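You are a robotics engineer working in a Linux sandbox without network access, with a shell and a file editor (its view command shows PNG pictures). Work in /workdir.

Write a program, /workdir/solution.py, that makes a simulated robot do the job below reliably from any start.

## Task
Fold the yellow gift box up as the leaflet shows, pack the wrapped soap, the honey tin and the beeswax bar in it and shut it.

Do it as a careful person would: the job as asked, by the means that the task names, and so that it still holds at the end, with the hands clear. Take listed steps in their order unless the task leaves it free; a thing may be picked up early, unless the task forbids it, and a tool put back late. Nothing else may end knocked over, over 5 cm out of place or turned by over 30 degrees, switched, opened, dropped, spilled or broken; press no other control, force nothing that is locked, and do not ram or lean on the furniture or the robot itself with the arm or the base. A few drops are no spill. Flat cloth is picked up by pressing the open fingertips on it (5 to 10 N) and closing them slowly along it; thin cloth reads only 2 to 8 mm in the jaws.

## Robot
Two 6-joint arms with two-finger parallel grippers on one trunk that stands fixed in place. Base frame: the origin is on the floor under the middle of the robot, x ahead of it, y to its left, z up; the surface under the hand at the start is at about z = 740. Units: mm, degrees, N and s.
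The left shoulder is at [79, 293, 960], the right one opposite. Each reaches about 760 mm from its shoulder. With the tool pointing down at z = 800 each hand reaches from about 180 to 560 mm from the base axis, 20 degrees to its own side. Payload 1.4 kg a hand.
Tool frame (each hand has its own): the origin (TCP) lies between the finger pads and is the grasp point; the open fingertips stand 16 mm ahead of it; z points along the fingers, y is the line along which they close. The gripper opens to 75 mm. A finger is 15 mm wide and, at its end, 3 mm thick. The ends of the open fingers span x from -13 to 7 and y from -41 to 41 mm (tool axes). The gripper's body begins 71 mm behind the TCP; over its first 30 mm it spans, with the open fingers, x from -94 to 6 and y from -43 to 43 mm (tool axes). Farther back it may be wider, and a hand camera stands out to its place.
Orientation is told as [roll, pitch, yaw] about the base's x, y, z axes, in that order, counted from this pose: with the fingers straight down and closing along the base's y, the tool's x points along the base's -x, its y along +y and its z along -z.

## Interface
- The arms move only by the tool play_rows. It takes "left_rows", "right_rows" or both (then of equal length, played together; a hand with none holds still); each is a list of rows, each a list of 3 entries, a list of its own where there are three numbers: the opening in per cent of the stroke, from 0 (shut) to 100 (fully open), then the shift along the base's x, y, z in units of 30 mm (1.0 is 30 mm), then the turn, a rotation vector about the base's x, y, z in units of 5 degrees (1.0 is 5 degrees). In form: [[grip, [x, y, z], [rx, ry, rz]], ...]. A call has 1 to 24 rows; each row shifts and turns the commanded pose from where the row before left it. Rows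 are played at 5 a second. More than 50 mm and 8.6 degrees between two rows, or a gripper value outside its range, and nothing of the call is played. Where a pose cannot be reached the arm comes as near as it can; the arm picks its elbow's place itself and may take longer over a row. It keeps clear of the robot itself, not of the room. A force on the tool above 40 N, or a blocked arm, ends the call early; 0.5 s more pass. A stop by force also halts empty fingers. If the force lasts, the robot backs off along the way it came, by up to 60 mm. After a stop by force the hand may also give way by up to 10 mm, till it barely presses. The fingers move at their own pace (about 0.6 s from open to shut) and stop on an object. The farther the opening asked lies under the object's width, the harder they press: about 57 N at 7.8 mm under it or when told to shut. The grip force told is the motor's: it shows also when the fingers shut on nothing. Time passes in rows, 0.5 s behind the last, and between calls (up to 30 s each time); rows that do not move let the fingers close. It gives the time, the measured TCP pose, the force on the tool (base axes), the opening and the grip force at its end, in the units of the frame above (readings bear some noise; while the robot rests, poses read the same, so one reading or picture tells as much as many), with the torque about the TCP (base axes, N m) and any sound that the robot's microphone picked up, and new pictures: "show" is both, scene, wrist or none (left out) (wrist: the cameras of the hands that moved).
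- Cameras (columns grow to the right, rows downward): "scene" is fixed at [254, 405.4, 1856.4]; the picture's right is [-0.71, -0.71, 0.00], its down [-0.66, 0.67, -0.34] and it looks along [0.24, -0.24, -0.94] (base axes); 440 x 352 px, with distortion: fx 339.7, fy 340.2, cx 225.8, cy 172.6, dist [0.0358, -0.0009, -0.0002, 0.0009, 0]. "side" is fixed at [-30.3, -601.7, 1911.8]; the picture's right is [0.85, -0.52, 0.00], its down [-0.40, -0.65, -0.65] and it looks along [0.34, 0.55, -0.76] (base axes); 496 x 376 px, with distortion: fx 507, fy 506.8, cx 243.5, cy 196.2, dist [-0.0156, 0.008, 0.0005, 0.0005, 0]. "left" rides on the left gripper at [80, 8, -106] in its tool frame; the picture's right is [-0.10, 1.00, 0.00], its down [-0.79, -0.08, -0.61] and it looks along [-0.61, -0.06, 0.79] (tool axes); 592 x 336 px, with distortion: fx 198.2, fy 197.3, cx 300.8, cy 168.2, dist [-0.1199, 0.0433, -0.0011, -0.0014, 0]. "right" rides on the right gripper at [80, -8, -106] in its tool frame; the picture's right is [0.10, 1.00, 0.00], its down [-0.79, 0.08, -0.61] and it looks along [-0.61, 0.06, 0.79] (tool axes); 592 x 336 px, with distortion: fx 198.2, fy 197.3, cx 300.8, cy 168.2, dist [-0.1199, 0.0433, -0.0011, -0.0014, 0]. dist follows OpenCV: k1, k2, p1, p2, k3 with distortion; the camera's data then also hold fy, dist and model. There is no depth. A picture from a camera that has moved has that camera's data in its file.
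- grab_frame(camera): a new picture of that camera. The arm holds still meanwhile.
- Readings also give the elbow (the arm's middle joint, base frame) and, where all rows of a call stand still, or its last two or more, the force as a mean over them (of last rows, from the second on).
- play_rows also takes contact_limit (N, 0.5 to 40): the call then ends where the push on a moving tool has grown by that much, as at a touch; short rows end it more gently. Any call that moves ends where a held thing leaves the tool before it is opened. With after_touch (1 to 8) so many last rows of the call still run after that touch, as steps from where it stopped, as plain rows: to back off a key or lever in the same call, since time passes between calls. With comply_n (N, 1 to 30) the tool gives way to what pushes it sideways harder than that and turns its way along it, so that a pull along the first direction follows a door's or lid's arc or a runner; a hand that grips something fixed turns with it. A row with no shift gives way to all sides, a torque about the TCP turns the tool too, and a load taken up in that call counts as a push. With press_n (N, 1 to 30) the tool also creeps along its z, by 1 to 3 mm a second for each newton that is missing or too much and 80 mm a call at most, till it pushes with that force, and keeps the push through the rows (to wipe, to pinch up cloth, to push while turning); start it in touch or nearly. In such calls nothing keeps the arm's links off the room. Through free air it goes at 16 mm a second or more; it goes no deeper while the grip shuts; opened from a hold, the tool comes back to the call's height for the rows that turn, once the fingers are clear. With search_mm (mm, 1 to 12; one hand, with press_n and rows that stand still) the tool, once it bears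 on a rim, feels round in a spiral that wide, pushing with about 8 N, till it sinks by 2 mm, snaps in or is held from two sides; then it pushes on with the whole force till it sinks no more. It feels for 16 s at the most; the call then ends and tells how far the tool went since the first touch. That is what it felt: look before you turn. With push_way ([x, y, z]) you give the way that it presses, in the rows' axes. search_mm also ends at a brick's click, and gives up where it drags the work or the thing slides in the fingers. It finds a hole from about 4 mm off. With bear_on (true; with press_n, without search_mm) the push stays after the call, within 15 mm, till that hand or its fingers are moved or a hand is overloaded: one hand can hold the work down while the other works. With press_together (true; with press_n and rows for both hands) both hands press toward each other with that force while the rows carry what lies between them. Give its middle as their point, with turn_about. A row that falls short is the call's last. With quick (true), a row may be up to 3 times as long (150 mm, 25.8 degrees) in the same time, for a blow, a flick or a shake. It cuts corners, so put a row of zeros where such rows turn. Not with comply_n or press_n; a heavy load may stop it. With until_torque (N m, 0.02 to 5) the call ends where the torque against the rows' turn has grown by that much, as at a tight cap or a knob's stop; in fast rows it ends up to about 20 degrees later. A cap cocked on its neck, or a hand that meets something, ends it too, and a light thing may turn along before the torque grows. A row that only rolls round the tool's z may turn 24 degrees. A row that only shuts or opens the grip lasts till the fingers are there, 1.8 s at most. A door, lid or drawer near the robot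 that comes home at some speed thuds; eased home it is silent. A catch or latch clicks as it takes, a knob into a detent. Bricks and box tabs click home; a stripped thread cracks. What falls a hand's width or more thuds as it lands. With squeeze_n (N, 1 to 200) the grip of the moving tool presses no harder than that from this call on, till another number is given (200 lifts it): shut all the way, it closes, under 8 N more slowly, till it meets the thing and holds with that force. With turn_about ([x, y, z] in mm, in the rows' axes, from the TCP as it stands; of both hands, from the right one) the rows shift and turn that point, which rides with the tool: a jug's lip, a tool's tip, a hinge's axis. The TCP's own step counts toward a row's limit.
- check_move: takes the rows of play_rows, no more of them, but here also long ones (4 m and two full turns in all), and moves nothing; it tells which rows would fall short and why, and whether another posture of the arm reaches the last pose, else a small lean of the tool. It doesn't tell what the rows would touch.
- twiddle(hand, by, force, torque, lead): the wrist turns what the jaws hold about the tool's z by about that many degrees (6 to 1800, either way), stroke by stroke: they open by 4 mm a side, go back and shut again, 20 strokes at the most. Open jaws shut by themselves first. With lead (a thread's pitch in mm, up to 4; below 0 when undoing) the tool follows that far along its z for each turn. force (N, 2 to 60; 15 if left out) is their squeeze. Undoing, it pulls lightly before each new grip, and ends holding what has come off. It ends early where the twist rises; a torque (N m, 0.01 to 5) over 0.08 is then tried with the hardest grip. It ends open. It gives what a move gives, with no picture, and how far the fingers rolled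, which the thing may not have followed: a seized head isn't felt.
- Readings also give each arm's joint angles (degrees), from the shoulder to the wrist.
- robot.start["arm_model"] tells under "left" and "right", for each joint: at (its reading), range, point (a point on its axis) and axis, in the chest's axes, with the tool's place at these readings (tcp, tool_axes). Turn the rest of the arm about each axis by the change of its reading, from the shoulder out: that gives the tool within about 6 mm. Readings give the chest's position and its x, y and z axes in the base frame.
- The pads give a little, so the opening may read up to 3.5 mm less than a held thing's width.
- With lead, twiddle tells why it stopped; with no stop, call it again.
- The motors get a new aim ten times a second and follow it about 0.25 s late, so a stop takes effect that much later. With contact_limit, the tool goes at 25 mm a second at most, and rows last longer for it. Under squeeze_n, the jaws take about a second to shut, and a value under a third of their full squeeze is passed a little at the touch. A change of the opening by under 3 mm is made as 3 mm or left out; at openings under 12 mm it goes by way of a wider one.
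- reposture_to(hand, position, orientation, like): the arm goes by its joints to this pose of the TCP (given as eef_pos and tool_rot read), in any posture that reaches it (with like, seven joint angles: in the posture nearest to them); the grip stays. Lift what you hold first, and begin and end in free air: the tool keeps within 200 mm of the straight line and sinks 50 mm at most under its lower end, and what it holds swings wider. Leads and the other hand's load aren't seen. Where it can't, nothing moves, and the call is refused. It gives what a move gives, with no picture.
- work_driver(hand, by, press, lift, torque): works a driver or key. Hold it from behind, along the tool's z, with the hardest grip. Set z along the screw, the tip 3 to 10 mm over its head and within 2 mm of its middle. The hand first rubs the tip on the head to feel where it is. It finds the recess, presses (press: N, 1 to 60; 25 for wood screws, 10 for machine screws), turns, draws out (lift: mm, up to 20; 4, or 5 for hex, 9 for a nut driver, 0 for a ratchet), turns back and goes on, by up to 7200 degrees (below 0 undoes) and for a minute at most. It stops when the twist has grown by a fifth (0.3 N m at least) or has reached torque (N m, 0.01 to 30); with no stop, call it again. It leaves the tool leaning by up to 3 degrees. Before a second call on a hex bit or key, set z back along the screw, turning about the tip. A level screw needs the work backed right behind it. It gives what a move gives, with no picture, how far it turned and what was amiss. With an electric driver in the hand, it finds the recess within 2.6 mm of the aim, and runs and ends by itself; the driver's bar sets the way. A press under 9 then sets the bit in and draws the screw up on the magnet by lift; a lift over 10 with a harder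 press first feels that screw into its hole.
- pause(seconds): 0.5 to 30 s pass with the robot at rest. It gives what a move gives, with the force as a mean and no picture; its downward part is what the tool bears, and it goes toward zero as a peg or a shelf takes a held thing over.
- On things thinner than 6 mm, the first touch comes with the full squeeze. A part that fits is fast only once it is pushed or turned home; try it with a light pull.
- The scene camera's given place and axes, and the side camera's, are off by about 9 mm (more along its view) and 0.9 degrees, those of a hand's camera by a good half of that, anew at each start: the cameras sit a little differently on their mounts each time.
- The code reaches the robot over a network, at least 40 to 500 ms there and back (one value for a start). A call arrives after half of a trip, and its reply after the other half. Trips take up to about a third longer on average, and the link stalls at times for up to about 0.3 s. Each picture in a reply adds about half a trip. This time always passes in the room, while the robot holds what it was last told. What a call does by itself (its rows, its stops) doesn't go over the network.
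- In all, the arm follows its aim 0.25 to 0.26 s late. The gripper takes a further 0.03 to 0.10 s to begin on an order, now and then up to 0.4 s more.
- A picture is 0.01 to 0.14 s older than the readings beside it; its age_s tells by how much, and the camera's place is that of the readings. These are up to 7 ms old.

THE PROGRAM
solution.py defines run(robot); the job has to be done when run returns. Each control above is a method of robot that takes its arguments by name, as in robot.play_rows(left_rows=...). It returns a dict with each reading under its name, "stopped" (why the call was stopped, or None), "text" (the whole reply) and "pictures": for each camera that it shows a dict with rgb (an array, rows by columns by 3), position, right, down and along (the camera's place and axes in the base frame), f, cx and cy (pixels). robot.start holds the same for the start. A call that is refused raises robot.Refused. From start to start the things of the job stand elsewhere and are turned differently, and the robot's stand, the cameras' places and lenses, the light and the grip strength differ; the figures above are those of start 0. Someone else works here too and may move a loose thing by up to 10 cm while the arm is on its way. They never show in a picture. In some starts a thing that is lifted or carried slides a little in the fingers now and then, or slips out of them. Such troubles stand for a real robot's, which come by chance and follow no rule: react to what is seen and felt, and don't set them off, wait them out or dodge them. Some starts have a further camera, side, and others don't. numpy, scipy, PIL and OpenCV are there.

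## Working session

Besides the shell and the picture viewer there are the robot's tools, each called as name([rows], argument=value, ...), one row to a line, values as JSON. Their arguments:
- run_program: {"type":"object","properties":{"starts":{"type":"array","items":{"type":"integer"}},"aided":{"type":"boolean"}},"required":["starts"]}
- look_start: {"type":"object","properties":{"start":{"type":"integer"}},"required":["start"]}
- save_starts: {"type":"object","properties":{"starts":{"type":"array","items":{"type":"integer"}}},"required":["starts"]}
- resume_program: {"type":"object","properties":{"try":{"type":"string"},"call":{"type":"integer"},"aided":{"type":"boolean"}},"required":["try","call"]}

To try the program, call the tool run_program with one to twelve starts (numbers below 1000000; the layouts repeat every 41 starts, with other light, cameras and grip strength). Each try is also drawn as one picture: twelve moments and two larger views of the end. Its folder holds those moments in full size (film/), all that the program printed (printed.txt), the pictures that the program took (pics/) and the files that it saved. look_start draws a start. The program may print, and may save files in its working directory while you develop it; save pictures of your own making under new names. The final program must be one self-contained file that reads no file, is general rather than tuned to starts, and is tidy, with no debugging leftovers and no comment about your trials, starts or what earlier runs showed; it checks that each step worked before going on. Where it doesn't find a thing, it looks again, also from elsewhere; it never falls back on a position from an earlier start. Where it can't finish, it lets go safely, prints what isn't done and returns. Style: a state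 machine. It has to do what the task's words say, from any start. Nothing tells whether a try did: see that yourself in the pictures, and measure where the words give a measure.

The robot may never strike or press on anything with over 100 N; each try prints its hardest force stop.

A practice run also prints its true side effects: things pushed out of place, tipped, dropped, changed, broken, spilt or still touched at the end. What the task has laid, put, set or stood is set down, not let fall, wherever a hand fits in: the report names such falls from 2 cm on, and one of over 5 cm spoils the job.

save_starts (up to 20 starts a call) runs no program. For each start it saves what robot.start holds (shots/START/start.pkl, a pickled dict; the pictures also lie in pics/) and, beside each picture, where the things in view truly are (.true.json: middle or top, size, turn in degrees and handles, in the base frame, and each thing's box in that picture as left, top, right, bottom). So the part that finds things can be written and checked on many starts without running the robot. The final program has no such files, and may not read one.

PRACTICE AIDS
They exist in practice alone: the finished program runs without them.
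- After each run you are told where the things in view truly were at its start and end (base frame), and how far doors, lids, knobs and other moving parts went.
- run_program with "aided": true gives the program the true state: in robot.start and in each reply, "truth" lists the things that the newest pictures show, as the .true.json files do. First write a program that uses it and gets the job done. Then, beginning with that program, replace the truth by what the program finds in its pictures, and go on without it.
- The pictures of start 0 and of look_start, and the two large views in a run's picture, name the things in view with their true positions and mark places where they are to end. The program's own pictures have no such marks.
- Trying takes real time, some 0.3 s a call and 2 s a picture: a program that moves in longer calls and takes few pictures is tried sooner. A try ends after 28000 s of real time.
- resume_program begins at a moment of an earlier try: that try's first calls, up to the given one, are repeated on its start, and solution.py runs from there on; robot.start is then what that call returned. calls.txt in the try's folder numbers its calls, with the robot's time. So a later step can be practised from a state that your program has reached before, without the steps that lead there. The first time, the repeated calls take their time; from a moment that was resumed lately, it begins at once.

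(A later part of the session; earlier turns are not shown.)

```bash
cd /workdir; cat xlib2.py xvec.py
```

```text
def true_of(h,P,R,st=0):
    g=2*st+(h=='right');q=ik(h,P,R)[0];Pj,A,_=chain(h,q);dq=np.array(CAL['dq'][g])+np.array(CAL['sag'][g])*grav(h,q)
    for j in range(5,-1,-1): r=rv(A[j]*dq[j]);R=r@R;P=Pj[j]+r@(P-Pj[j])
    r=rv([*CAL['tilt'][g],0]);return Pj[0]+r@(P-Pj[0])+CAL['base'][g],r@R
def read_of(h,P,R):
    p,r=P,R
    for i in range(4): a,b=true_of(h,p,r);p=p+P-a;r=R@b.T@r
    return p,r
SH={'front wall':'F','back wall':'B','right outer wall':'RO','left outer wall':'LO','right wall top':'RT','left wall top':'LT','right inner wall':'RI','left inner wall':'LI','right front ear':'RFe','left front ear':'LFe','right back ear':'RBe','left back ear':'LBe','lid':'Lid','tuck flap':'Tk','right lid wing':'RW','left lid wing':'LW'}

KP=np.array([80,80,80,12,10,10.])
def jac(h,q,pt):
    P,A,_=chain(h,q);sg=1 if h=='left' else -1;A=A*np.array([-sg,1,1,1,sg,sg])[:,None]
    return np.cross(A,pt-P).T/1000
class Y(X):
    """works in the box frame with the fingertip as the point; goal=(p,R,F)"""
    def __init__(s,robot,box=(371,201,-10)):
        X.__init__(s,robot)
        s.S={}
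        old=[v for k,v in STATES.items() if abs(k-robot.start['t'])<.05]
        if old: s.__dict__.update(old[0]);s.k=0;print('restored');return
        if robot.start['t']>0:
            for h in s.cmd: s.last=robot.reposture_to(hand=h,position=list(robot.start[h+'_eef_pos']),orientation=list(robot.start[h+'_tool_rot']))
            s.last['truth']=s.last.get('truth') or robot.start['truth']
        s.tip={h:np.array([0,0,16.]) for h in s.cmd};s.k=0;s.setbox(box);s.off={h:np.zeros(6) for h in s.cmd}
    def setbox(s,box=None):
        if box is None:
            th={t['name'][16:]:t for t in s.last['truth'] if t['name'].startswith('yellow')};b=th[''];box=(*b['centre'][:2],b['yaw']+90)
        old=(s.c,s.Rb) if hasattr(s,'goal') else None
        s.c=np.array([box[0],box[1],740.]);s.Rb=rv([0,0,box[2]])
        if old is None: s.goal={h:(*s.where(h),np.zeros(3)) for h in s.cmd}
        else: s.goal={h:(s.Rb.T@(old[0]+old[1]@p-s.c),s.Rb.T@old[1]@R,s.Rb.T@old[1]@F) for h,(p,R,F) in s.goal.items()}
    def where(s,h):
        P,R=true_of(h,*s.meas(h));return s.Rb.T@(P+R@s.tip[h]-s.c),s.Rb.T@R
    def force(s,h):
        P,R=s.meas(h);q=ik(h,P,R)[0];J=jac(h,q,P+R@s.tip[h]);e=np.radians(ik(h,*s.cmd[h])[0]-q);w=1/np.array([.25,.6,.4,.05,.05,.04])
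        return s.Rb.T@np.linalg.lstsq(J.T*w[:,None],KP*e*w,rcond=None)[0]
    def tq(s,h,p,R,F=np.zeros(3)):
        R=s.Rb@R;pt=s.c+s.Rb@np.array(p,float);q,m=ik(h,*read_of(h,pt-R@s.tip[h],R))
        q=q+np.degrees(jac(h,q,pt).T@(s.Rb@F)/KP)
        if m<0 or ik(h,*fk(h,q))[1]<0: raise RuntimeError('UNREACH %s %s %s'%(h,p,q))
        return q
    def play(s,Q,**kw):
        rows={h:[] for h in Q}
        for h in Q:
            for q,g in Q[h]:
                P,R=fk(h,q);rows[h].append([float(g),((P-s.cmd[h][0])/30).tolist(),(logR(R@s.cmd[h][1].T)/5).tolist()]);s.cmd[h]=(P,R)
        for i in range(0,len(rows[h]),24):
            s.last=s.r.play_rows(**{h+'_rows':rows[h][i:i+24] for h in Q},**kw)
            t=[l for l in s.last['text'].split('\n') if not l.startswith(('t:','left_','right_','chest','left joints','right joints','truth','stops so far'))]
            if t: print('TEXT',t)
            if 'now the measured' in s.last['text'] or 'out of reach' in s.last['text']:
                for hh in Q: s.cmd[hh]=s.meas(hh);s.goal[hh]=(*s.where(hh),np.zeros(3));s.off[hh]=np.zeros(6)
                break
    def path(s,step=20,rstep=6,**W):
        """W[h]=list of (p,R,grip,F); None keeps; same length for both hands"""
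        kw={k:W.pop(k) for k in list(W) if k not in('left','right')}
        Q={h:[] for h in W}
        for i in range(len(next(iter(W.values())))):
            N=1;T={}
            for h in W:
                w=list(W[h][i])+[None]*4;g=s.goal[h];T[h]=[g[j] if v is None else np.array(v,float) for j,v in enumerate((w[0],w[1],w[3]))]
                if w[2] is not None: s.grip[h]=w[2]
                N=max(N,math.ceil(np.linalg.norm(T[h][0]-g[0])/step),math.ceil(np.linalg.norm(logR(T[h][1]@g[1].T))/rstep),math.ceil(np.linalg.norm(T[h][2]-g[2])/2.5))
            for k in range(1,N+1):
                for h in W:
                    g=s.goal[h];t=T[h];a=k/N
                    Q[h].append((s.tq(h,g[0]+(t[0]-g[0])*a,rv(logR(t[1]@g[1].T)*a)@g[1],g[2]+(t[2]-g[2])*a)+s.off[h],s.grip[h]))
            s.goal.update(T)
        s.play(Q,**kw)
    def to(s,h,p=None,R=None,grip=None,F=None,settle=0,**kw):
        s.path(**{h:[(p,R,grip,F)]},**kw)
        for i in range(settle):
            if np.linalg.norm(s.goal[h][0]-s.where(h)[0])<.9: break
            s.off[h]=s.off[h]+.8*(s.tq(h,*s.goal[h][:2])-ik(h,*s.meas(h))[0]);s.path(**{h:[()]})
    def by(s,h,d,**kw): s.to(h,s.goal[h][0]+d,**kw)
    def jto(s,h,p,R=None):
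        s.off[h]=np.zeros(6);q1=s.tq(h,p,R) if R is not None else np.array(p,float)
        q0=ik(h,*s.cmd[h])[0];n=max(2,int(abs(q1-q0).max()/3.5)+1)
        s.play({h:[(q0+(q1-q0)*i/n,s.grip[h]) for i in range(1,n+1)]})
        s.goal[h]=(np.array(p,float),R,np.zeros(3)) if R is not None else (*s.where(h),np.zeros(3))
    def st(s,tag,h='left',cams=()):
        s.S[s.last['t']]=pickle.loads(pickle.dumps({k:getattr(s,k) for k in('cmd','grip','off','goal','tip','c','Rb')}));pickle.dump(s.S,open('states.pkl','wb'));tag='%.1f_%s'%(s.last['t'],tag)
        tr=s.last.get('truth') or []
        for c in cams:
            r=s.r.grab_frame(camera=c);tr=list(tr)+r['truth'];pickle.dump((r['pictures'][c],{k:v for k,v in s.last.items() if k!='pictures'},r['truth']),open('p%02d_%s_%s.pkl'%(s.k,tag,c),'wb'))
        s.k+=bool(cams)
        a={SH[t['name'][16:]]:round(t['now'],1) for t in tr if 'now' in t and t['name'][16:] in SH}
        b=[t for t in tr if t['name']=='yellow gift box']
        print(tag,h[0],s.where(h)[0],'goal',s.goal[h][0],'F',s.force(h),' '.join('%s=%.1f'%kv for kv in sorted(a.items()) if abs(kv[1])>.3), (*map(int,b[-1]['centre']),int(b[-1]['yaw']+90),b[-1]['tilt']) if b else '')
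def retip(y,h,tip):
    p,R,F=y.goal[h];tip=np.array(tip,float);y.goal[h]=(p+R@(tip-y.tip[h]),R,F);y.tip[h]=tip
def ang(y,n): return [t for t in y.last['truth'] if t['name']=='yellow gift box '+n][0]['now']
def gp(y,h='left'): print('   gap',y.last[h+'_finger_gap'],'gf',y.last[h+'_gripper_force'],'rpy',R2rpy(y.where(h)[1]),'M',y.last[h+'_moment'],'Fr',y.last[h+'_wrist_force'])
def vmargin(h,B,W):
    """B: (M,3) box poses, W: list of (p,R); least margin per box pose and waypoint"""
    sg=1 if h=='left' else -1;c,s=np.cos(np.radians(B[:,2])),np.sin(np.radians(B[:,2]));o=np.zeros_like(c)
    Rb=np.array([[c,-s,o],[s,c,o],[o,o,o+1]]).transpose(2,0,1);p=np.array([w[0] for w in W]);R=np.einsum('mij,kjl->mkil',Rb,np.array([w[1] for w in W]))
    z,x=R[...,2],R[...,0];Wr=np.einsum('mij,kj->mki',Rb,p)+np.c_[B[:,:2],o+740][:,None]-182.5*z-44*x;D=Wr-[60,300*sg,960]
    az=np.arctan2(D[...,1],D[...,0]);ca,sa=np.cos(az),np.sin(az);pit=np.arctan2(-(z[...,0]*ca+z[...,1]*sa),-z[...,2]);roll=np.arcsin(np.clip(-z[...,0]*sa+z[...,1]*ca,-1,1))
    r=np.hypot(D[...,0],D[...,1])+73.8*np.sin(pit)-20;zz=D[...,2]+73.8*np.cos(pit);L=np.hypot(r,zz)
    q2=np.arctan2(r,zz)-np.arccos(np.clip((264**2+L*L-252.2**2)/(528*L),-1,1));q3=np.degrees(np.arctan2(r-264*np.sin(q2),zz-264*np.cos(q2))-q2)+13.76;q2=np.degrees(q2);q4=np.degrees(pit)+180-q2-q3
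    x0=np.stack([-np.cos(pit)*ca,-np.cos(pit)*sa,np.sin(pit)],-1);q6=np.degrees(np.arctan2((np.cross(x0,x)*z).sum(-1),(x0*x).sum(-1)))
    J4x=60+(r+20)*ca
    global WHY
    WHY=np.array([(516-L)/2,q3-25,175-q3,88-abs(q4),88-abs(np.degrees(roll)),118-abs(q6),(np.hypot(np.maximum(Wr[...,0]-140,0),np.maximum(Wr[...,2]-890,0))-45)/2,(np.hypot(np.maximum(J4x-140,0),np.maximum(zz+70,0))-45)/2]);return WHY.min(0)
GRID=np.array([(x,y,a) for x in range(320,521,20) for y in range(40,381,20) for a in range(-60,61,10)],float)
def best(m,k=4): return ' '.join('%s:%d'%(tuple(map(int,GRID[i])),m[i]) for i in np.argsort(-m)[:k])+' n>8:%d'%(m>8).sum()
def back(w,d=70): return w[0]-d*w[1][:,2],w[1]
def why(i): return ' '.join('%s%d'%(['L','q3','q3','q4','q5','q6','pl','pl'][k],WHY[k,i,j]) for j,k in enumerate(WHY[:,i].argmin(0)))
def gi(x,y,a): return int(np.argmin(np.abs(GRID-[x,y,a]).sum(1)))
def amap(m,t=8):
    for yy in range(380,39,-40): print('  y%3d'%yy,' '.join('%9s'%('%d..%d'%(a.min(),a.max()) if len(a) else '-') for x in range(320,521,40) for a in[GRID[(GRID[:,0]==x)&(GRID[:,1]==yy)&(m>t),2]]))
```

```bash
cd /workdir; cat xops.py
```

```text
Z=np.array([0,0,1.]);NF=np.zeros(3)
def angles(y): return {SH[t['name'][16:]]:t['now'] for t in y.last['truth'] if 'now' in t and t['name'][16:] in SH}
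def wait(y,t): y.last=y.r.pause(seconds=t)
def park(y,h,g=0):
    y.grip[h]=g;retip(y,h,[0,0,16]);sg=1 if h=='left' else -1
    y.jto(h,y.Rb.T@(np.array([300,330*sg,990])-y.c),y.Rb.T@tilt(0,0,0))
def hold(y,h,p,R,N=14):
    y.grip[h]=0;retip(y,h,[0,0,16]);p=np.array([*p,3.]);up=-R[:,2]
    y.jto(h,p+80*up,R);y.to(h,p+10*Z,settle=2);y.to(h,p);y.to(h,F=-N*Z);y.st('hold',h)
def unhold(y,h):
    y.to(h,F=NF);y.by(h,-80*y.goal[h][1][:,2])
def adopt(y,h):
    y.off[h]=np.zeros(6);y.goal[h]=(*y.where(h),y.goal[h][2])
def crease(y,h,p,d,sg,pit,roll=35,N=15,T=3):
    """p: anchor point, d: unit direction to the free edge, sg: +1 if the anchor is the +y finger"""
    d=np.array([*d,0.]);ax=np.cross(d,Z);yaw=math.degrees(math.atan2(-sg*d[1],-sg*d[0]))-90
    R=rv(ax*-2.2)@rv([0,0,yaw])@tilt(0,pit,0);tx=0 if not pit else 7*np.sign(pit)
    p=np.array([*p,1.5])+39*d;y.grip[h]=100;retip(y,h,[tx,0,16])
    y.jto(h,p-90*R[:,2],R);y.to(h,p+10*Z,settle=2);y.to(h,p);y.to(h,F=-N*Z);y.st('down',h);gp(y,h)
    adopt(y,h);retip(y,h,[tx,31*sg,16]);y.to(h);gp(y,h)
    for i in range(3):
        g=y.last[h+'_finger_gap'];y.path(**{h:[(None,None,76)]},squeeze_n=8);gp(y,h)
        if y.last[h+'_finger_gap']>g-1: break
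    retip(y,h,[tx,sg*(y.last[h+'_finger_gap']/2+1.5),16]);R=y.goal[h][1]
    y.to(h,None,rv(ax*6)@R,rstep=2);y.st('start',h);gp(y,h)
    y.to(h,None,rv(ax*roll)@R,rstep=4);wait(y,T);y.st('rolled',h);gp(y,h)
    y.path(**{h:[(None,None,100)]},squeeze_n=200);y.to(h,F=NF);y.by(h,-50*y.goal[h][1][:,2]);y.to(h,y.goal[h][0]-60*R[:,2],R);y.st('creased',h);retip(y,h,[0,0,16]);y.setbox()
def drag(y,h,to,N=14):
    y.grip[h]=100;y.jto(h,[0,0,60],tilt(0,0,0));y.to(h,[0,0,3]);y.to(h,F=-N*Z)
    d=y.Rb.T@(np.array([*to,740])-y.c);u=d/np.linalg.norm(d)
    y.to(h,F=N*(.45*u-Z));y.st('pull');y.by(h,d,step=10);y.st('dragged');y.to(h,F=-N*Z);y.to(h,F=NF);y.by(h,80*Z);y.st('up',cams=[h]);y.setbox()
def pinchF(y,h,cam=1,yy=30,t=0,r=40,dF=3):
    y.setbox();y.grip[h]=45;retip(y,h,[0,0,16]);F=angles(y).get('F',80)
    p,R=grasp({'F':F+dF},'F',-51.5-r,yy,*ud(t),cam)
    y.jto(h,p-110*R[:,2],R);y.to(h,p-45*R[:,2],settle=2);y.to(h,p);y.to(h,grip=0,squeeze_n=40);y.st('pinched',h);gp(y,h)
    return p,R
def carry(y,h,to):
    g=y.goal[h];y.setbox(to);y.to(h,g[0]+Z,g[1],step=12,rstep=3,settle=2);y.st('carried',h)
def letgo(y,h,d=110,g=45,cams=()):
    y.to(h,F=NF);y.to(h,grip=g,squeeze_n=200);y.by(h,-d*y.goal[h][1][:,2]);y.st('let',h,cams=cams);y.setbox()
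def about(p,R,c,v): r=rv(v);return np.array(c)+r@(p-c),r@R
HS={1:'left',-1:'right'};SN={1:'L',-1:'R'}
def holdF(y,s,t=30,N=6):
    h=HS[s];p,R=pinchF(y,h,s,s*50,-s*t,r=42,dF=1);return p,R
def mix(Ra,Rb,t): return rv(logR(Rb@Ra.T)*min(1,max(0,t)))@Ra
def ear(y,s,w,Ra,Rb,top=135,T=4):
    h=HS[s];a=angles(y);A={w:a.get(w,{'F':80,'B':66}[w])};n=SN[s]+w+'e';x=(51.5+26)*(1 if w=='B' else -1);y.grip[h]=0;retip(y,h,[0,0,16])
    P=lambda e,t=7:onp({**A,n:e},n,x,s*121,-t)
    Fn=lambda e:frames({**A,n:e})[n][0][:,2]*(.4+e/100)
    y.jto(h,P(0,25)-80*Ra[:,2],Ra);y.to(h,P(0,25),settle=1)
    y.path(**{h:[(P(e),mix(Ra,Rb,(e-30)/75),None,Fn(e)) for e in range(0,top+1,15)]});y.st('ear',h);y.to(h,settle=2);wait(y,T);y.st('ear',h)
    y.off[h]*=0;y.path(**{h:[(P(e),None,None,NF) for e in(110,85)]+[(P(80)-70*Rb[:,2],)]});y.st('out',h)
RE=lambda s,a,t:rv([0,0,s*a])@rv([-s*t,0,0])@R0
def ears(y,s):
    ear(y,s,'F',RE(s,5,45),RE(s,15,45));ear(y,s,'B',RE(s,8,56),RE(s,40,56))
def raiseflap(y,s,p0,R0_,top=97,be=25):
    h=HS[s];o=HS[-s];n=SN[s];x0=5
    y.to(o,F=NF);y.to(o,*about(p0,R0_,[0,-88*s,0],[6*s,0,0]));y.st('tilted',o)
    G=lambda O,T:grasp({n+'O':O,n+'T':T,n+'I':T},n+'I',x0,s*200,*ud(-s*(90-be)),-s)
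    y.grip[h]=54;retip(y,h,[0,20*s,16]);R=G(10,10)[1];u=R[:,2]*[1,1,0];u/=np.linalg.norm(u);p=np.array([x0,s*205,9])
    y.jto(h,p-62*u-70*R[:,2],R);y.to(h,p-62*u,settle=2);y.to(h,p);y.st('forked',h)
    y.to(o,p0,R0_);y.to(o,F=-6*Z)
    retip(y,h,[0,0,16]);y.to(h,*G(10,10),grip=0,squeeze_n=40);y.st('pinch',h);gp(y,h)
    y.path(**{h:[G(a,max(0,11-a/6)) for a in(20,35,50,65,80,top)]});y.st('up',h);y.to(h,settle=1);wait(y,4);y.st('up',h)
    y.off[h]*=0;y.path(**{h:[G(a,0) for a in(80,65,55)]});y.to(h,grip=45,squeeze_n=200);y.by(h,-60*y.goal[h][1][:,2]);y.st('raised',h)
def upq(q,dz):
    a,b=np.radians([q[1],q[1]+q[2]-13.76]);r=264*math.sin(a)+252.2*math.sin(b)-.35*dz;z=264*math.cos(a)+252.2*math.cos(b)+dz
    L=min(math.hypot(r,z),510);q2=math.atan2(r,z)-math.acos((264**2+L*L-252.2**2)/(2*264*L));q3=180-math.degrees(math.acos((264**2+252.2**2-L*L)/(2*264*252.2)))+13.76
    q2=math.degrees(q2);return np.array([q[0],q2,q3,min(84,q[1]+q[2]+q[3]-q2-q3),q[4],q[5]])
def rise(y,h,dz=100): y.jto(h,upq(ik(h,*y.cmd[h])[0],dz))
def roll(y,s,O0,be=22,x0=8,sq=30):
    h=HS[s];n=SN[s];gap=62;y.grip[h]=gap/.75;retip(y,h,[0,-s*(gap/2+2),16])
    R=lambda t:rv([-s*t,0,0])@tilt(0,be,0)
    A=lambda O,T:{n+'O':O,n+'T':T,n+'I':T}
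    P=lambda O,T,t=4,r=48:onp(A(O,T),n+'I',x0,s*(168.1+r),-t)
    Fn=lambda O,T:frames(A(O,T))[n+'I'][0][:,2]*1.0
    y.jto(h,P(O0,0,22)-80*R(45)[:,2],R(45));y.to(h,P(O0,0,22),settle=1)
    y.path(**{h:[(P(O,T),R(t),None,Fn(O,T)) for O,T,t in((O0,0,45),(60,4,35),(80,8,15),(87,18,5))]});y.st('r1',h)
    y.path(**{h:[(P(O,T),R(t),None,Fn(O,T)) for O,T,t in((88,28,0),(88,37,0),(88,46,0))]});y.st('r2',h,cams=[h])
    retip(y,h,[0,0,16]);yc=lambda g:[x0,s*(92-g/2)]
    y.to(h,[*yc(gap),55],F=-1*Z);y.st('r3',h)
    y.to(h,[*yc(gap),35]);y.st('r4',h,cams=[h])
    y.to(h,[*yc(40),28],grip=40/.75,F=NF);y.st('r5',h);gp(y,h)
    y.to(h,[*yc(26),24],grip=26/.75);y.st('r6',h);gp(y,h)
def latch(y,s,x0):
    h=HS[s]
    y.to(h,[x0,s*85,28],grip=0,squeeze_n=200);y.st('sq',h);gp(y,h)
    for f in(10,3): y.path(**{h:[(),(),()]},squeeze_n=f)
    y.st('eased',h);gp(y,h)
    y.to(h,F=-15*Z);y.st('dn',h);gp(y,h)
    y.to(h,F=NF);y.to(h,grip=40,squeeze_n=200);y.by(h,-100*y.goal[h][1][:,2]);y.st('latched',h)
def earhold(y,s,B0,pit=40):
    h=HS[s];y.grip[h]=60;retip(y,h,[0,0,16])
    G=lambda B:about(np.array([22,s*84.9,52.]),tilt(0,pit,0),[51.5,0,1.5],[0,90-B,0])
    p,R=G(B0);y.jto(h,p-90*R[:,2]-[0,s*6,0],R);y.to(h,p-50*R[:,2]-[0,s*6,0],settle=1);y.to(h,p-[0,s*6,0]);y.to(h,p,grip=0,squeeze_n=40);y.st('earpinch',h);gp(y,h)
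    for B in(70,76,82,88,92):
        if B>B0: y.to(h,*G(B),F=-Z*(B-65)/3);y.st('B%d'%B,h)
def tiltp(s,al,p,R): return about(np.array(p,float),R,[0,88*s,0],[-al*s,0,0])
def fork(y,s,pF,G,al=14,w=12):
    """s: side of the worker; G(w) its grasp on the flat flap bent by w"""
    h=HS[s];o=HS[-s];y.to(o,F=NF);y.to(o,*tiltp(-s,al,*pF),rstep=3);y.st('tilted',o)
    y.grip[h]=66;retip(y,h,[0,0,16]);p,R0_=tiltp(-s,al,*G(0));R=tiltp(-s,al,*G(w))[1];u=R0_[:,2]
    y.jto(h,p-70*u-60*R[:,2]+30*Z,R);y.to(h,p-70*u,settle=1);y.to(h,p);y.st('forked',h,cams=[h])
    y.to(h,*tiltp(-s,al,*G(w)),grip=0,squeeze_n=50);y.st('pinch',h);gp(y,h)
def backwall(y,pF,top=125):
    G=lambda a,w:grasp({'B':a,'RW':w,'Lid':-max(0,a-82)},'RW',172,-92,*ud(105),1)
    fork(y,-1,pF,lambda w:G(0,w));h='right'
    S=((12,12,13),(25,8,9),(40,4,3),(55,0,0))
    y.path(right=[tiltp(1,al,*G(a,w)) for a,w,al in S],left=[tiltp(1,al,*pF) for a,w,al in S]);y.st('55',h)
    y.to('left',F=-6*Z)
    y.path(right=[(*G(a,0),None,-3*Z) for a in(70,85,100,112,top)]);y.st('top',h);y.to(h,settle=1);wait(y,7);y.st('top',h);y.off[h]*=0
    y.path(right=[(*G(a,0),None,NF) for a in(110,95,80,70)]);y.to(h,grip=45,squeeze_n=200);y.by(h,-80*y.goal[h][1][:,2]);y.st('back',h,cams=['left'])
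def flap(y,s,pF,top=72,be=25):
    h=HS[s];o=HS[-s];n=SN[s]
    G=lambda O,T:grasp({n+'O':O,n+'T':T,n+'I':T},n+'I',5,s*200,*ud(-s*(90-be)),-s)
    fork(y,s,pF,lambda w:G(w*.3,w*.35),al=12,w=14)
    S=((15,6,10),(30,5,5),(45,3,0))
    y.path(**{h:[tiltp(-s,al,*G(a,w)) for a,w,al in S],o:[tiltp(-s,al,*pF) for a,w,al in S]});y.st('45',h);y.to(o,F=-6*Z)
    y.path(**{h:[G(a,0) for a in(60,top)]});y.st('up',h);y.to(h,settle=1);wait(y,4);y.st('up',h)
    y.off[h]*=0;y.path(**{h:[G(a,0) for a in(55,40)]});y.to(h,grip=45,squeeze_n=200);y.by(h,-70*y.goal[h][1][:,2]);y.st('raised',h)
def backwall(y,pF,top=135):
    G=lambda a,w:grasp({'B':a,'RW':w,'Lid':-max(0,a-100)},'RW',172,-92,*ud(105),1)
    fork(y,-1,pF,lambda w:G(0,w));h='right'
    S=((4,15,9),(9,18,4),(14,20,0))
    y.path(right=[tiltp(1,al,*G(a,w)) for a,w,al in S],left=[tiltp(1,al,*pF) for a,w,al in S]);y.st('low',h)
    letgo(y,'left',70);hold(y,'left',(0,140),lean(20,-16,58),N=18);y.setbox()
    y.path(right=[(*G(a,w),None,f*np.array([-math.sin(math.radians(a)),0,math.cos(math.radians(a))])) for a,w,f in((30,12,.7),(50,4,1.2),(70,0,1.6),(90,0,2),(105,0,2.3),(120,0,2.8),(top,0,3.3))]);y.st('top',h);wait(y,7);y.st('top',h)
    y.path(right=[(*G(a,0),None,NF) for a in(120,105,90,74)]);y.to(h,grip=45,squeeze_n=200);y.by(h,-80*y.goal[h][1][:,2]);y.st('back',h)
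    unhold(y,'left');y.st('end',cams=['left'])
def earhold(y,s,B0,e0,pit=40):
    h=HS[s];y.grip[h]=55;retip(y,h,[0,0,16]);n=SN[s]+'Be'
    G=lambda B,e:grasp({'B':B,n:e},n,51.5+46,s*113,*ud(180+s*pit),-s)
    p,R=G(B0,e0);y.jto(h,p-90*R[:,2],R);y.to(h,p-45*R[:,2],settle=2);y.to(h,p);y.to(h,grip=0,squeeze_n=200);y.st('earpinch',h);gp(y,h)
    y.path(**{h:[(*G(B0+(90-B0)*t,e0+(89-e0)*min(1,2*t)),None,-Z*6*t) for t in(.25,.5,.75,1)]});y.st('B90',h)
    y.to(h,F=-14*Z);y.st('B90',h)
def latch(y,s,x0):
    h=HS[s]
    y.to(h,[x0,s*85,28],grip=0,squeeze_n=200);y.st('sq',h);gp(y,h)
    for f in(10,3): y.path(**{h:[(),(),()]},squeeze_n=f)
    y.to(h,F=-15*Z);y.st('dn',h);gp(y,h)
def roll2(y,s,be=32,x0=5,al=14,N=14):
    h=HS[s];o=HS[-s];n=SN[s];gap=62;y.grip[h]=gap/.75;retip(y,h,[0,-s*(gap/2+2),16])
    R=lambda t:rv([-s*t,0,0])@tilt(0,be,0)
    A=lambda O,T:{n+'O':O,n+'T':T,n+'I':T}
    P=lambda O,T,t=4,r=48:onp(A(O,T),n+'I',x0,s*(168.1+r),-t)
    Fn=lambda O,T:frames(A(O,T))[n+'I'][0][:,2]*1.0
    y.jto(h,[x0-40,s*320,130],R(45))
    g=y.goal[o][:2];y.to(o,F=NF);y.to(o,*tiltp(-s,al,*g),rstep=3);y.st('tilted',o)
    y.to(h,[x0,s*275,25],settle=1);y.to(h,[x0,s*208,25]);y.to(h,P(24,0));y.st('under',h)
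    y.to(o,*g,rstep=3);y.to(o,F=-N*Z);y.st('lowered',o)
    y.path(**{h:[(P(O,T),R(t),None,Fn(O,T)) for O,T,t in((32,0,45),(60,4,35),(80,8,15),(87,18,5))]});y.st('r1',h)
    y.path(**{h:[(P(O,T),R(t),None,Fn(O,T)) for O,T,t in((88,28,0),(88,37,0),(88,46,0))]});y.st('r2',h)
    retip(y,h,[0,0,16]);yc=lambda g:[x0,s*(92-g/2)]
    y.to(h,[*yc(gap),55],F=-1*Z);y.st('r3',h)
    y.to(h,[*yc(gap),35]);y.st('r4',h)
    y.to(h,[*yc(40),28],grip=40/.75,F=NF);y.st('r5',h)
    y.to(h,[*yc(26),24],grip=26/.75);y.st('r6',h);gp(y,h)
def earpinch(y,s,B0,e0,pit=40):
    h=HS[s];y.grip[h]=55;retip(y,h,[0,0,16]);n=SN[s]+'Be'
    G=lambda B,e:grasp({'B':B,n:e},n,51.5+46,s*113,*ud(180+s*pit),-s)
    p,R=G(B0,e0);y.jto(h,p-90*R[:,2],R);y.to(h,p-45*R[:,2],settle=2);y.to(h,p);y.to(h,grip=0,squeeze_n=200);y.st('earpinch',h);gp(y,h)
    y.to(h,*G(68,89),F=-6*Z);y.st('B68',h)
    def up():
        y.path(**{h:[(*G(B,89),None,-Z*f) for B,f in((75,7),(82,8),(89,10))]});y.to(h,F=-14*Z);y.st('B90',h)
    return up
def roll3(y,s,O0,mid=None,be=32,x0=5):
    h=HS[s];n=SN[s];gap=62;y.grip[h]=gap/.75;retip(y,h,[0,-s*(gap/2+2),16])
    R=lambda t:rv([-s*t,0,0])@tilt(0,be,0)
    A=lambda O,T:{n+'O':O,n+'T':T,n+'I':T}
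    P=lambda O,T,t=4,r=48:onp(A(O,T),n+'I',x0,s*(168.1+r),-t)
    Fn=lambda O,T:frames(A(O,T))[n+'I'][0][:,2]*1.0
    y.grip[h]=10;retip(y,h,[0,0,16])
    y.jto(h,[x0-40,s*300,130],R(45));y.to(h,[x0,s*255,25],settle=1);y.to(h,[x0,s*195,25]);y.to(h,P(42,0));y.st('under',h)
    y.goal[h]=(P(42,0),R(45),NF);y.tip[h]=np.array([0,-s*(gap/2+2),16]);y.grip[h]=gap/.75;y.to(h,P(48,2),R(42));
    y.path(**{h:[(P(O,T),R(t),None,Fn(O,T)) for O,T,t in((60,4,35),(80,8,15))]});y.st('r0',h)
    if mid: mid()
    y.path(**{h:[(P(O,T),R(t),None,Fn(O,T)) for O,T,t in((87,18,5),(88,28,0),(88,37,0),(88,46,0))]});y.st('r2',h)
    retip(y,h,[0,0,16]);yc=lambda g:[x0,s*(92-g/2)]
    y.to(h,[*yc(gap),55],F=-1*Z);y.st('r3',h)
    y.to(h,[*yc(gap),35])
    y.to(h,[*yc(40),28],grip=40/.75,F=NF)
    y.to(h,[*yc(26),24],grip=26/.75);y.st('r6',h);gp(y,h)
BX={'F':89,'B':89,'Lid':-11}
def thing(y,n): return [t for t in y.tr0 if t['name']==n][0]
def pack(y,n,w,H,to,yaw=None):
    h='right';t=thing(y,n);c=y.Rb.T@(np.array(t['centre'],float)-y.c);a=(t['yaw'] if yaw is None else yaw)%180-math.degrees(math.atan2(y.Rb[1,0],y.Rb[0,0]))
    R=rv([0,0,a])@tilt(0,30,0);u=rv([0,0,a])[:,0];p=c+8*u;p[2]=8+7;y.grip[h]=(w+18)/.75;retip(y,h,[0,0,16])
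    y.jto(h,p+100*Z,R);y.to(h,p+30*Z,settle=2);y.to(h,p);y.to(h,grip=0,squeeze_n=15);y.st('grip',h);gp(y,h);g=y.last['right_finger_gap']
    y.by(h,100*Z);R=tilt(0,30,0);p=np.array([to[0]+8,to[1],to[2]+7.])
    y.to(h,[-20,-170,120],R);y.to(h,[p[0]-8,p[1],110],R);y.to(h,[p[0],p[1],90],settle=2);y.to(h,p+Z);y.st('set',h);y.to(h,grip=(g+9)/.75,squeeze_n=200);y.to(h,[p[0]-8,p[1],105]);y.to(h,[-20,-170,120]);y.st("out",h)
def wallhold(y,s,N=6):
    y.setbox();h=HS[s];y.grip[h]=45;retip(y,h,[0,0,16]);R=tilt(0,52,0);p=np.array([-5,s*85,58.])
    y.jto(h,p-90*R[:,2]+10*Z,R);y.to(h,p-55*R[:,2]+10*Z,settle=2);y.to(h,p+8*Z);y.to(h,p);y.to(h,grip=0,squeeze_n=40);y.st('wall',h);gp(y,h)
    return p,R
def wing(y,s,de=20,gap=62,end=14):
    h=HS[s];y.grip[h]=gap/.75;retip(y,h,[0,-s*(gap/2+2),16]);n=frames(BX)['Lid'][0][:,2]
    R=grasp(BX,'Lid',172,0,*ud(-s*(90+de)),-s)[1];P=lambda yy,d:onp(BX,'Lid',172,s*yy,d)
    y.jto(h,P(190,-25)+30*Z,R);y.to(h,P(170,-22),settle=1);y.to(h,P(117,-22))
    for yy,d in((117,0),(111,22),(97,37),(77,43),(55,43),(38,43)): y.to(h,P(yy,d));y.st('w',h)
    retip(y,h,[0,0,16]);y.to(h,P(38,end/2-1),grip=end/.75,step=8);y.st('clamp',h);gp(y,h);wait(y,4);y.st('clamp',h)
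    y.to(h,P(38,12),grip=60);y.to(h,P(110,12));y.to(h,P(180,0));y.st('wing',h)
def tuck1(y):
    h='right';y.grip[h]=60;retip(y,h,[0,0,16]);G=lambda L,T:grasp({**BX,'Lid':L,'Tk':T},'Tk',224+18,-50,*ud(90+22),1)
    p,R=G(-11,0);y.jto(h,p-80*R[:,2],R);y.to(h,p-45*R[:,2],settle=1);y.to(h,p);y.to(h,grip=0,squeeze_n=40);y.st('tk',h);gp(y,h)
    y.path(right=[G(L,T) for L,T in((-9,30),(-6,60),(-3,85),(0,100))]);wait(y,4);y.st('tk100',h)
    y.path(right=[G(0,T) for T in(80,60)]);letgo(y,h,70,40)
def steer(y):
    h='right';y.grip[h]=55;retip(y,h,[0,0,16]);G=lambda L,T,ga:grasp({**BX,'Lid':L,'Tk':T},'Tk',252,-53,*ud(90-ga),-1)
    p=G(-4,55,-20)[0];R=G(8,58,-20)[1];y.jto(h,p-70*R[:,2],R);y.to(h,p-45*R[:,2],settle=1);y.to(h,p);y.to(h,grip=0,squeeze_n=40);y.st('tk',h);gp(y,h)
    letgo(y,'left',100);y.by('left',[0,60,60])
    for L,T,ga in((12,85,-15),(22,100,0),(35,110,12),(46,114,18),(54,114,20),(63,108,20)): y.to(h,*G(L,T,ga),F=-.5*Z);y.st('steer',h)
def shut(y):
    h='left';y.grip[h]=0;retip(y,h,[0,0,16]);R=tilt(0,35,0);P=lambda L,d=-4:onp({**BX,'Lid':L},'Lid',205,25,d)
    y.jto(h,P(60,-60),R);y.to(h,P(60,-15),settle=1);y.to(h,P(63));y.st('touch',h)
    y.to('right',grip=14,squeeze_n=200,F=NF);y.st('open','right');y.by('right',-70*y.goal['right'][1][:,2]);y.st('away','right')
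    for L in(72,81,90): y.to(h,P(L),F=-2*Z);y.st('press',h)
    y.to(h,F=-8*Z);wait(y,6);y.st('pressed',h);y.to(h,F=NF);y.by(h,80*Z);y.st('free',h);wait(y,10);y.st('free',h)
def cl(y,h,p=None,R=None,n=1,**kw):
    y.to(h,p,R,**kw)
    for i in range(n):
        if np.linalg.norm(y.goal[h][0]-y.where(h)[0])<2.5: break
        y.off[h]=y.off[h]+.9*(y.tq(h,*y.goal[h][:2])-ik(h,*y.meas(h))[0]);y.path(**{h:[()]})
def lidnow(y):
    a={};
    for c in('scene','side'): a.update({SH[t['name'][16:]]:t['now'] for t in y.r.grab_frame(camera=c)['truth'] if 'now' in t and t['name'][16:] in SH})
    print('NOW',{k:a[k] for k in a if k in('Lid','Tk','LW','RW','B')});return {**BX,**{k:a[k] for k in a if k in('Lid','Tk','B')}}
def wing(y,s,de=20,gap=56,end=14,r=46):
    A=lidnow(y);h=HS[s];y.grip[h]=gap/.75;retip(y,h,[0,-s*(gap/2+2),16])
    R=grasp(A,'Lid',165,0,*ud(-s*(90+de)),-s)[1];P=lambda yy,d:onp(A,'Lid',165,s*yy,d)
    y.jto(h,P(190,-25)+30*Z,R);y.to(h,P(170,-22),settle=1);cl(y,h,P(77+r,-22))
    for w,d in((10,3),(30,7),(52,8),(75,7),(100,4),(122,2)): cl(y,h,P(77+r*math.cos(math.radians(w)),d+r*math.sin(math.radians(w))));y.st('w%d'%w,h)
    retip(y,h,[0,0,16]);y.off[h]*=.5;y.to(h,P(42,13),grip=32/.75);y.st('half',h);y.off[h]*=0;y.to(h,P(38,end/2),grip=end/.75,step=8);y.st('clamp',h);gp(y,h);wait(y,4);y.st('clamp',h)
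    y.to(h,P(42,16),grip=66);y.to(h,P(110,16));y.to(h,P(180,0));y.st('wing',h)
def tuck1(y):
    A=lidnow(y);h='right';y.grip[h]=70;retip(y,h,[0,0,16]);G=lambda L,T:grasp({**A,'Lid':L,'Tk':T},'Tk',224+18,-50,*ud(90+22),1);L0=A['Lid']
    p,R=G(L0,0);y.jto(h,p-80*R[:,2],R);y.to(h,p-45*R[:,2],settle=1);cl(y,h,p);y.to(h,grip=0,squeeze_n=40);y.st('tk',h);gp(y,h)
    for L,T in((L0,30),(L0,60),(2,85),(3,100)): cl(y,h,*G(L,T));y.st('tk%d'%T,h)
    wait(y,4);y.st('tk100',h);y.off[h]*=0
    y.path(right=[G(3,T) for T in(80,60)]);letgo(y,h,70,40)
def steer(y):
    A=lidnow(y);h='right';y.grip[h]=60;retip(y,h,[0,0,16]);G=lambda L,T,ga:grasp({**A,'Lid':L,'Tk':T},'Tk',252,-53,*ud(90-ga),-1)
    p=G(A['Lid'],A['Tk'],-20)[0];R=G(8,58,-20)[1];y.jto(h,p-70*R[:,2],R);y.to(h,p-45*R[:,2],settle=1);cl(y,h,p);y.to(h,grip=0,squeeze_n=40);y.st('tk',h);gp(y,h)
    letgo(y,'left',100);y.by('left',[0,60,40])
    for L,T,ga in((12,85,-15),(22,100,0),(35,110,12),(46,114,18),(54,114,20),(63,108,20)): cl(y,h,*G(L,T,ga));y.st('steer',h);lidnow(y)
def tuck1(y):
    A=lidnow(y);h='right';y.grip[h]=70;retip(y,h,[0,0,16]);G=lambda L,T,ga=22:grasp({**A,'Lid':L,'Tk':T},'Tk',224+18,-50,*ud(90+ga),1);L0=A['Lid']
    p,R=G(L0,0);y.jto(h,p-80*R[:,2],R);y.to(h,p-45*R[:,2],settle=1);cl(y,h,p);y.to(h,grip=0,squeeze_n=40);y.st('tk',h);gp(y,h)
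    for L,T in((L0,30),(L0,60),(L0,95)): y.to(h,*G(L,T));y.st('tk%d'%T,h)
    wait(y,4);y.st('tk100',h);y.off[h]*=0
    y.path(right=[G(L0,T) for T in(80,55)]);letgo(y,h,70,40)
def tuck1(y,ga=15):
    A=lidnow(y);h='right';y.grip[h]=70;retip(y,h,[0,0,16]);G=lambda L,T:grasp({**A,'Lid':L,'Tk':T},'Tk',224+24,-52,*ud(90+ga),1);L0=A['Lid']
    p,R=G(L0,0);y.jto(h,p-80*R[:,2],R);y.to(h,p-45*R[:,2],settle=1);cl(y,h,p);y.to(h,grip=0,squeeze_n=40);y.st('tk',h);gp(y,h)
    for L,T in((-15,50),(-25,90),(-38,120),(-52,146)): cl(y,h,*G(L,T));y.st('tk%d'%T,h)
    wait(y,5);y.st('tk100',h);y.off[h]*=0
    y.path(right=[G(L,T) for L,T in((-30,115),(-10,92),(5,86))]);y.st('fw',h);wait(y,2);y.to(h,*G(-8,86));letgo(y,h,70,40)
def V(s,L,T,phi=65,r=35,yy=30):
    A={"B":91,"Lid":L,"Tk":T};a=onp(A,'Lid',224-r,s*yy,-1.5);b=onp(A,'Tk',224+r,s*yy,-1.5);g=np.linalg.norm(a-b);u=(a-b)/g;bis=np.array([u[2],0,-u[0]])
    z=math.cos(math.radians(phi))*bis+math.sin(math.radians(phi))*np.array([0,-s,0]);yv=u*s
    return (a+b)/2,np.c_[np.cross(yv,z),yv,z],g
def vclose(y,s):
    A=lidnow(y);h=HS[s];y.grip[h]=100;retip(y,h,[7,0,16]);L0,T0=A['Lid'],A.get('Tk',77)
    p,R,g=V(s,L0,T0);y.jto(h,p-90*R[:,2],R);y.to(h,p-55*R[:,2],settle=1);cl(y,h,p);y.st('astride',h)
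    for L,T in((L0+3,100),(L0+6,112),(L0+10,122)): p,R,g=V(s,L,T);y.to(h,p,R,grip=g/.75,squeeze_n=200);y.st('V%d'%T,h);gp(y,h)
    letgo(y,HS[-s],100);y.by(HS[-s],[0,-s*80,40])
    for L in(15,30,42,52,62): p,R,g=V(s,L,122);y.to(h,p,R,F=-2*Z);y.st('L%d'%L,h);lidnow(y)
    retip(y,h,[7,s*g/2,16]);R=V(s,29,122)[1];y.tip[h]=np.array([7,s*37.5,16]);y.to(h,None,R,grip=100);y.st('open',h)
    for L in(70,80,90): y.to(h,onp({**BX,'Lid':L},'Lid',224-35,s*25,-1.5),F=-Z*(L-50)/6);y.st('press',h)
    y.to(h,F=-15*Z);wait(y,4);y.st('pressed',h);y.to(h,F=NF);y.by(h,80*Z);y.st('free',h);wait(y,10);y.st('free',h)
def vclose(y,s):
    A=lidnow(y);h=HS[s];y.grip[h]=100;retip(y,h,[7,0,16]);L0,T0=A['Lid'],A.get('Tk',77);nl=lambda L:frames({**BX,'Lid':L})['Lid'][0][:,2]
    p,R,g=V(s,L0,T0);y.jto(h,p-90*R[:,2],R);y.to(h,p-55*R[:,2],settle=1);cl(y,h,p);y.st('astride',h)
    for L,T in((L0+3,100),(L0+6,112),(L0+10,124)): p,R,g=V(s,L,T);y.to(h,p,R,grip=g/.75,F=-2*Z,squeeze_n=200);y.st('V%d'%T,h);gp(y,h)
    letgo(y,HS[-s],100);y.by(HS[-s],[0,-s*80,40])
    for L in(12,26,38,48,56,63): p,R,g=V(s,L,124);cl(y,h,p,R,F=(1.5+L/40)*nl(L)-1.5*Z);y.st('L%d'%L,h);gp(y,h);lidnow(y)
    retip(y,h,[7,s*g/2,16]);R=V(s,29,122)[1];y.tip[h]=np.array([7,s*37.5,16]);y.to(h,None,R,grip=100,F=4*nl(63));y.st('open',h)
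    for L in(70,80,90): cl(y,h,onp({**BX,'Lid':L},'Lid',224-35,s*25,-1.5),F=nl(L)*(L-45)/6);y.st('press',h)
    y.to(h,F=-15*Z);wait(y,4);y.st('pressed',h);y.off[h]*=0;y.to(h,F=NF);y.by(h,80*Z);y.st('free',h);wait(y,10);y.st('free',h)
def vclose(y,s):
    A=lidnow(y);h=HS[s];y.grip[h]=100;retip(y,h,[7,0,16]);L0,T0=A['Lid']-1,A.get('Tk',77);nl=lambda L:frames({**BX,'Lid':L})['Lid'][0][:,2]
    p,R,g=V(s,L0,T0);y.jto(h,p-90*R[:,2],R);y.to(h,p-55*R[:,2],settle=1);cl(y,h,p);y.st('astride',h)
    for L,T in((L0+3,100),(L0+6,112),(L0+10,122)): p,R,g=V(s,L,T);y.to(h,p,R,grip=g/.75,F=-2*Z,squeeze_n=200);y.st('V%d'%T,h)
    letgo(y,HS[-s],100);y.by(HS[-s],[0,-s*80,40])
    for L in(15,35,50,60,70): p,R,g=V(s,L,122);cl(y,h,p,R,F=(1+L/50)*nl(L)-1.5*Z);y.st('L%d'%L,h);lidnow(y)
    retip(y,h,[7,s*g/2,16]);y.tip[h]=np.array([7,s*20,16]);y.to(h,None,V(s,45,122)[1],grip=40/.75,F=-4*Z);y.st('open',h)
    y.tip[h]=np.array([7,s*35,16]);y.to(h,None,V(s,28,122)[1],grip=70/.75);y.st('open',h)
    for L in(80,90): cl(y,h,onp({'B':91,'Lid':L},'Lid',224-32,s*25,-1.5),F=-Z*(L-45)/6);y.st('press',h)
    y.to(h,F=-15*Z);wait(y,4);y.st('pressed',h);y.off[h]*=0;y.to(h,F=NF);y.by(h,80*Z);y.st('free',h);wait(y,10);y.st('free',h)
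```

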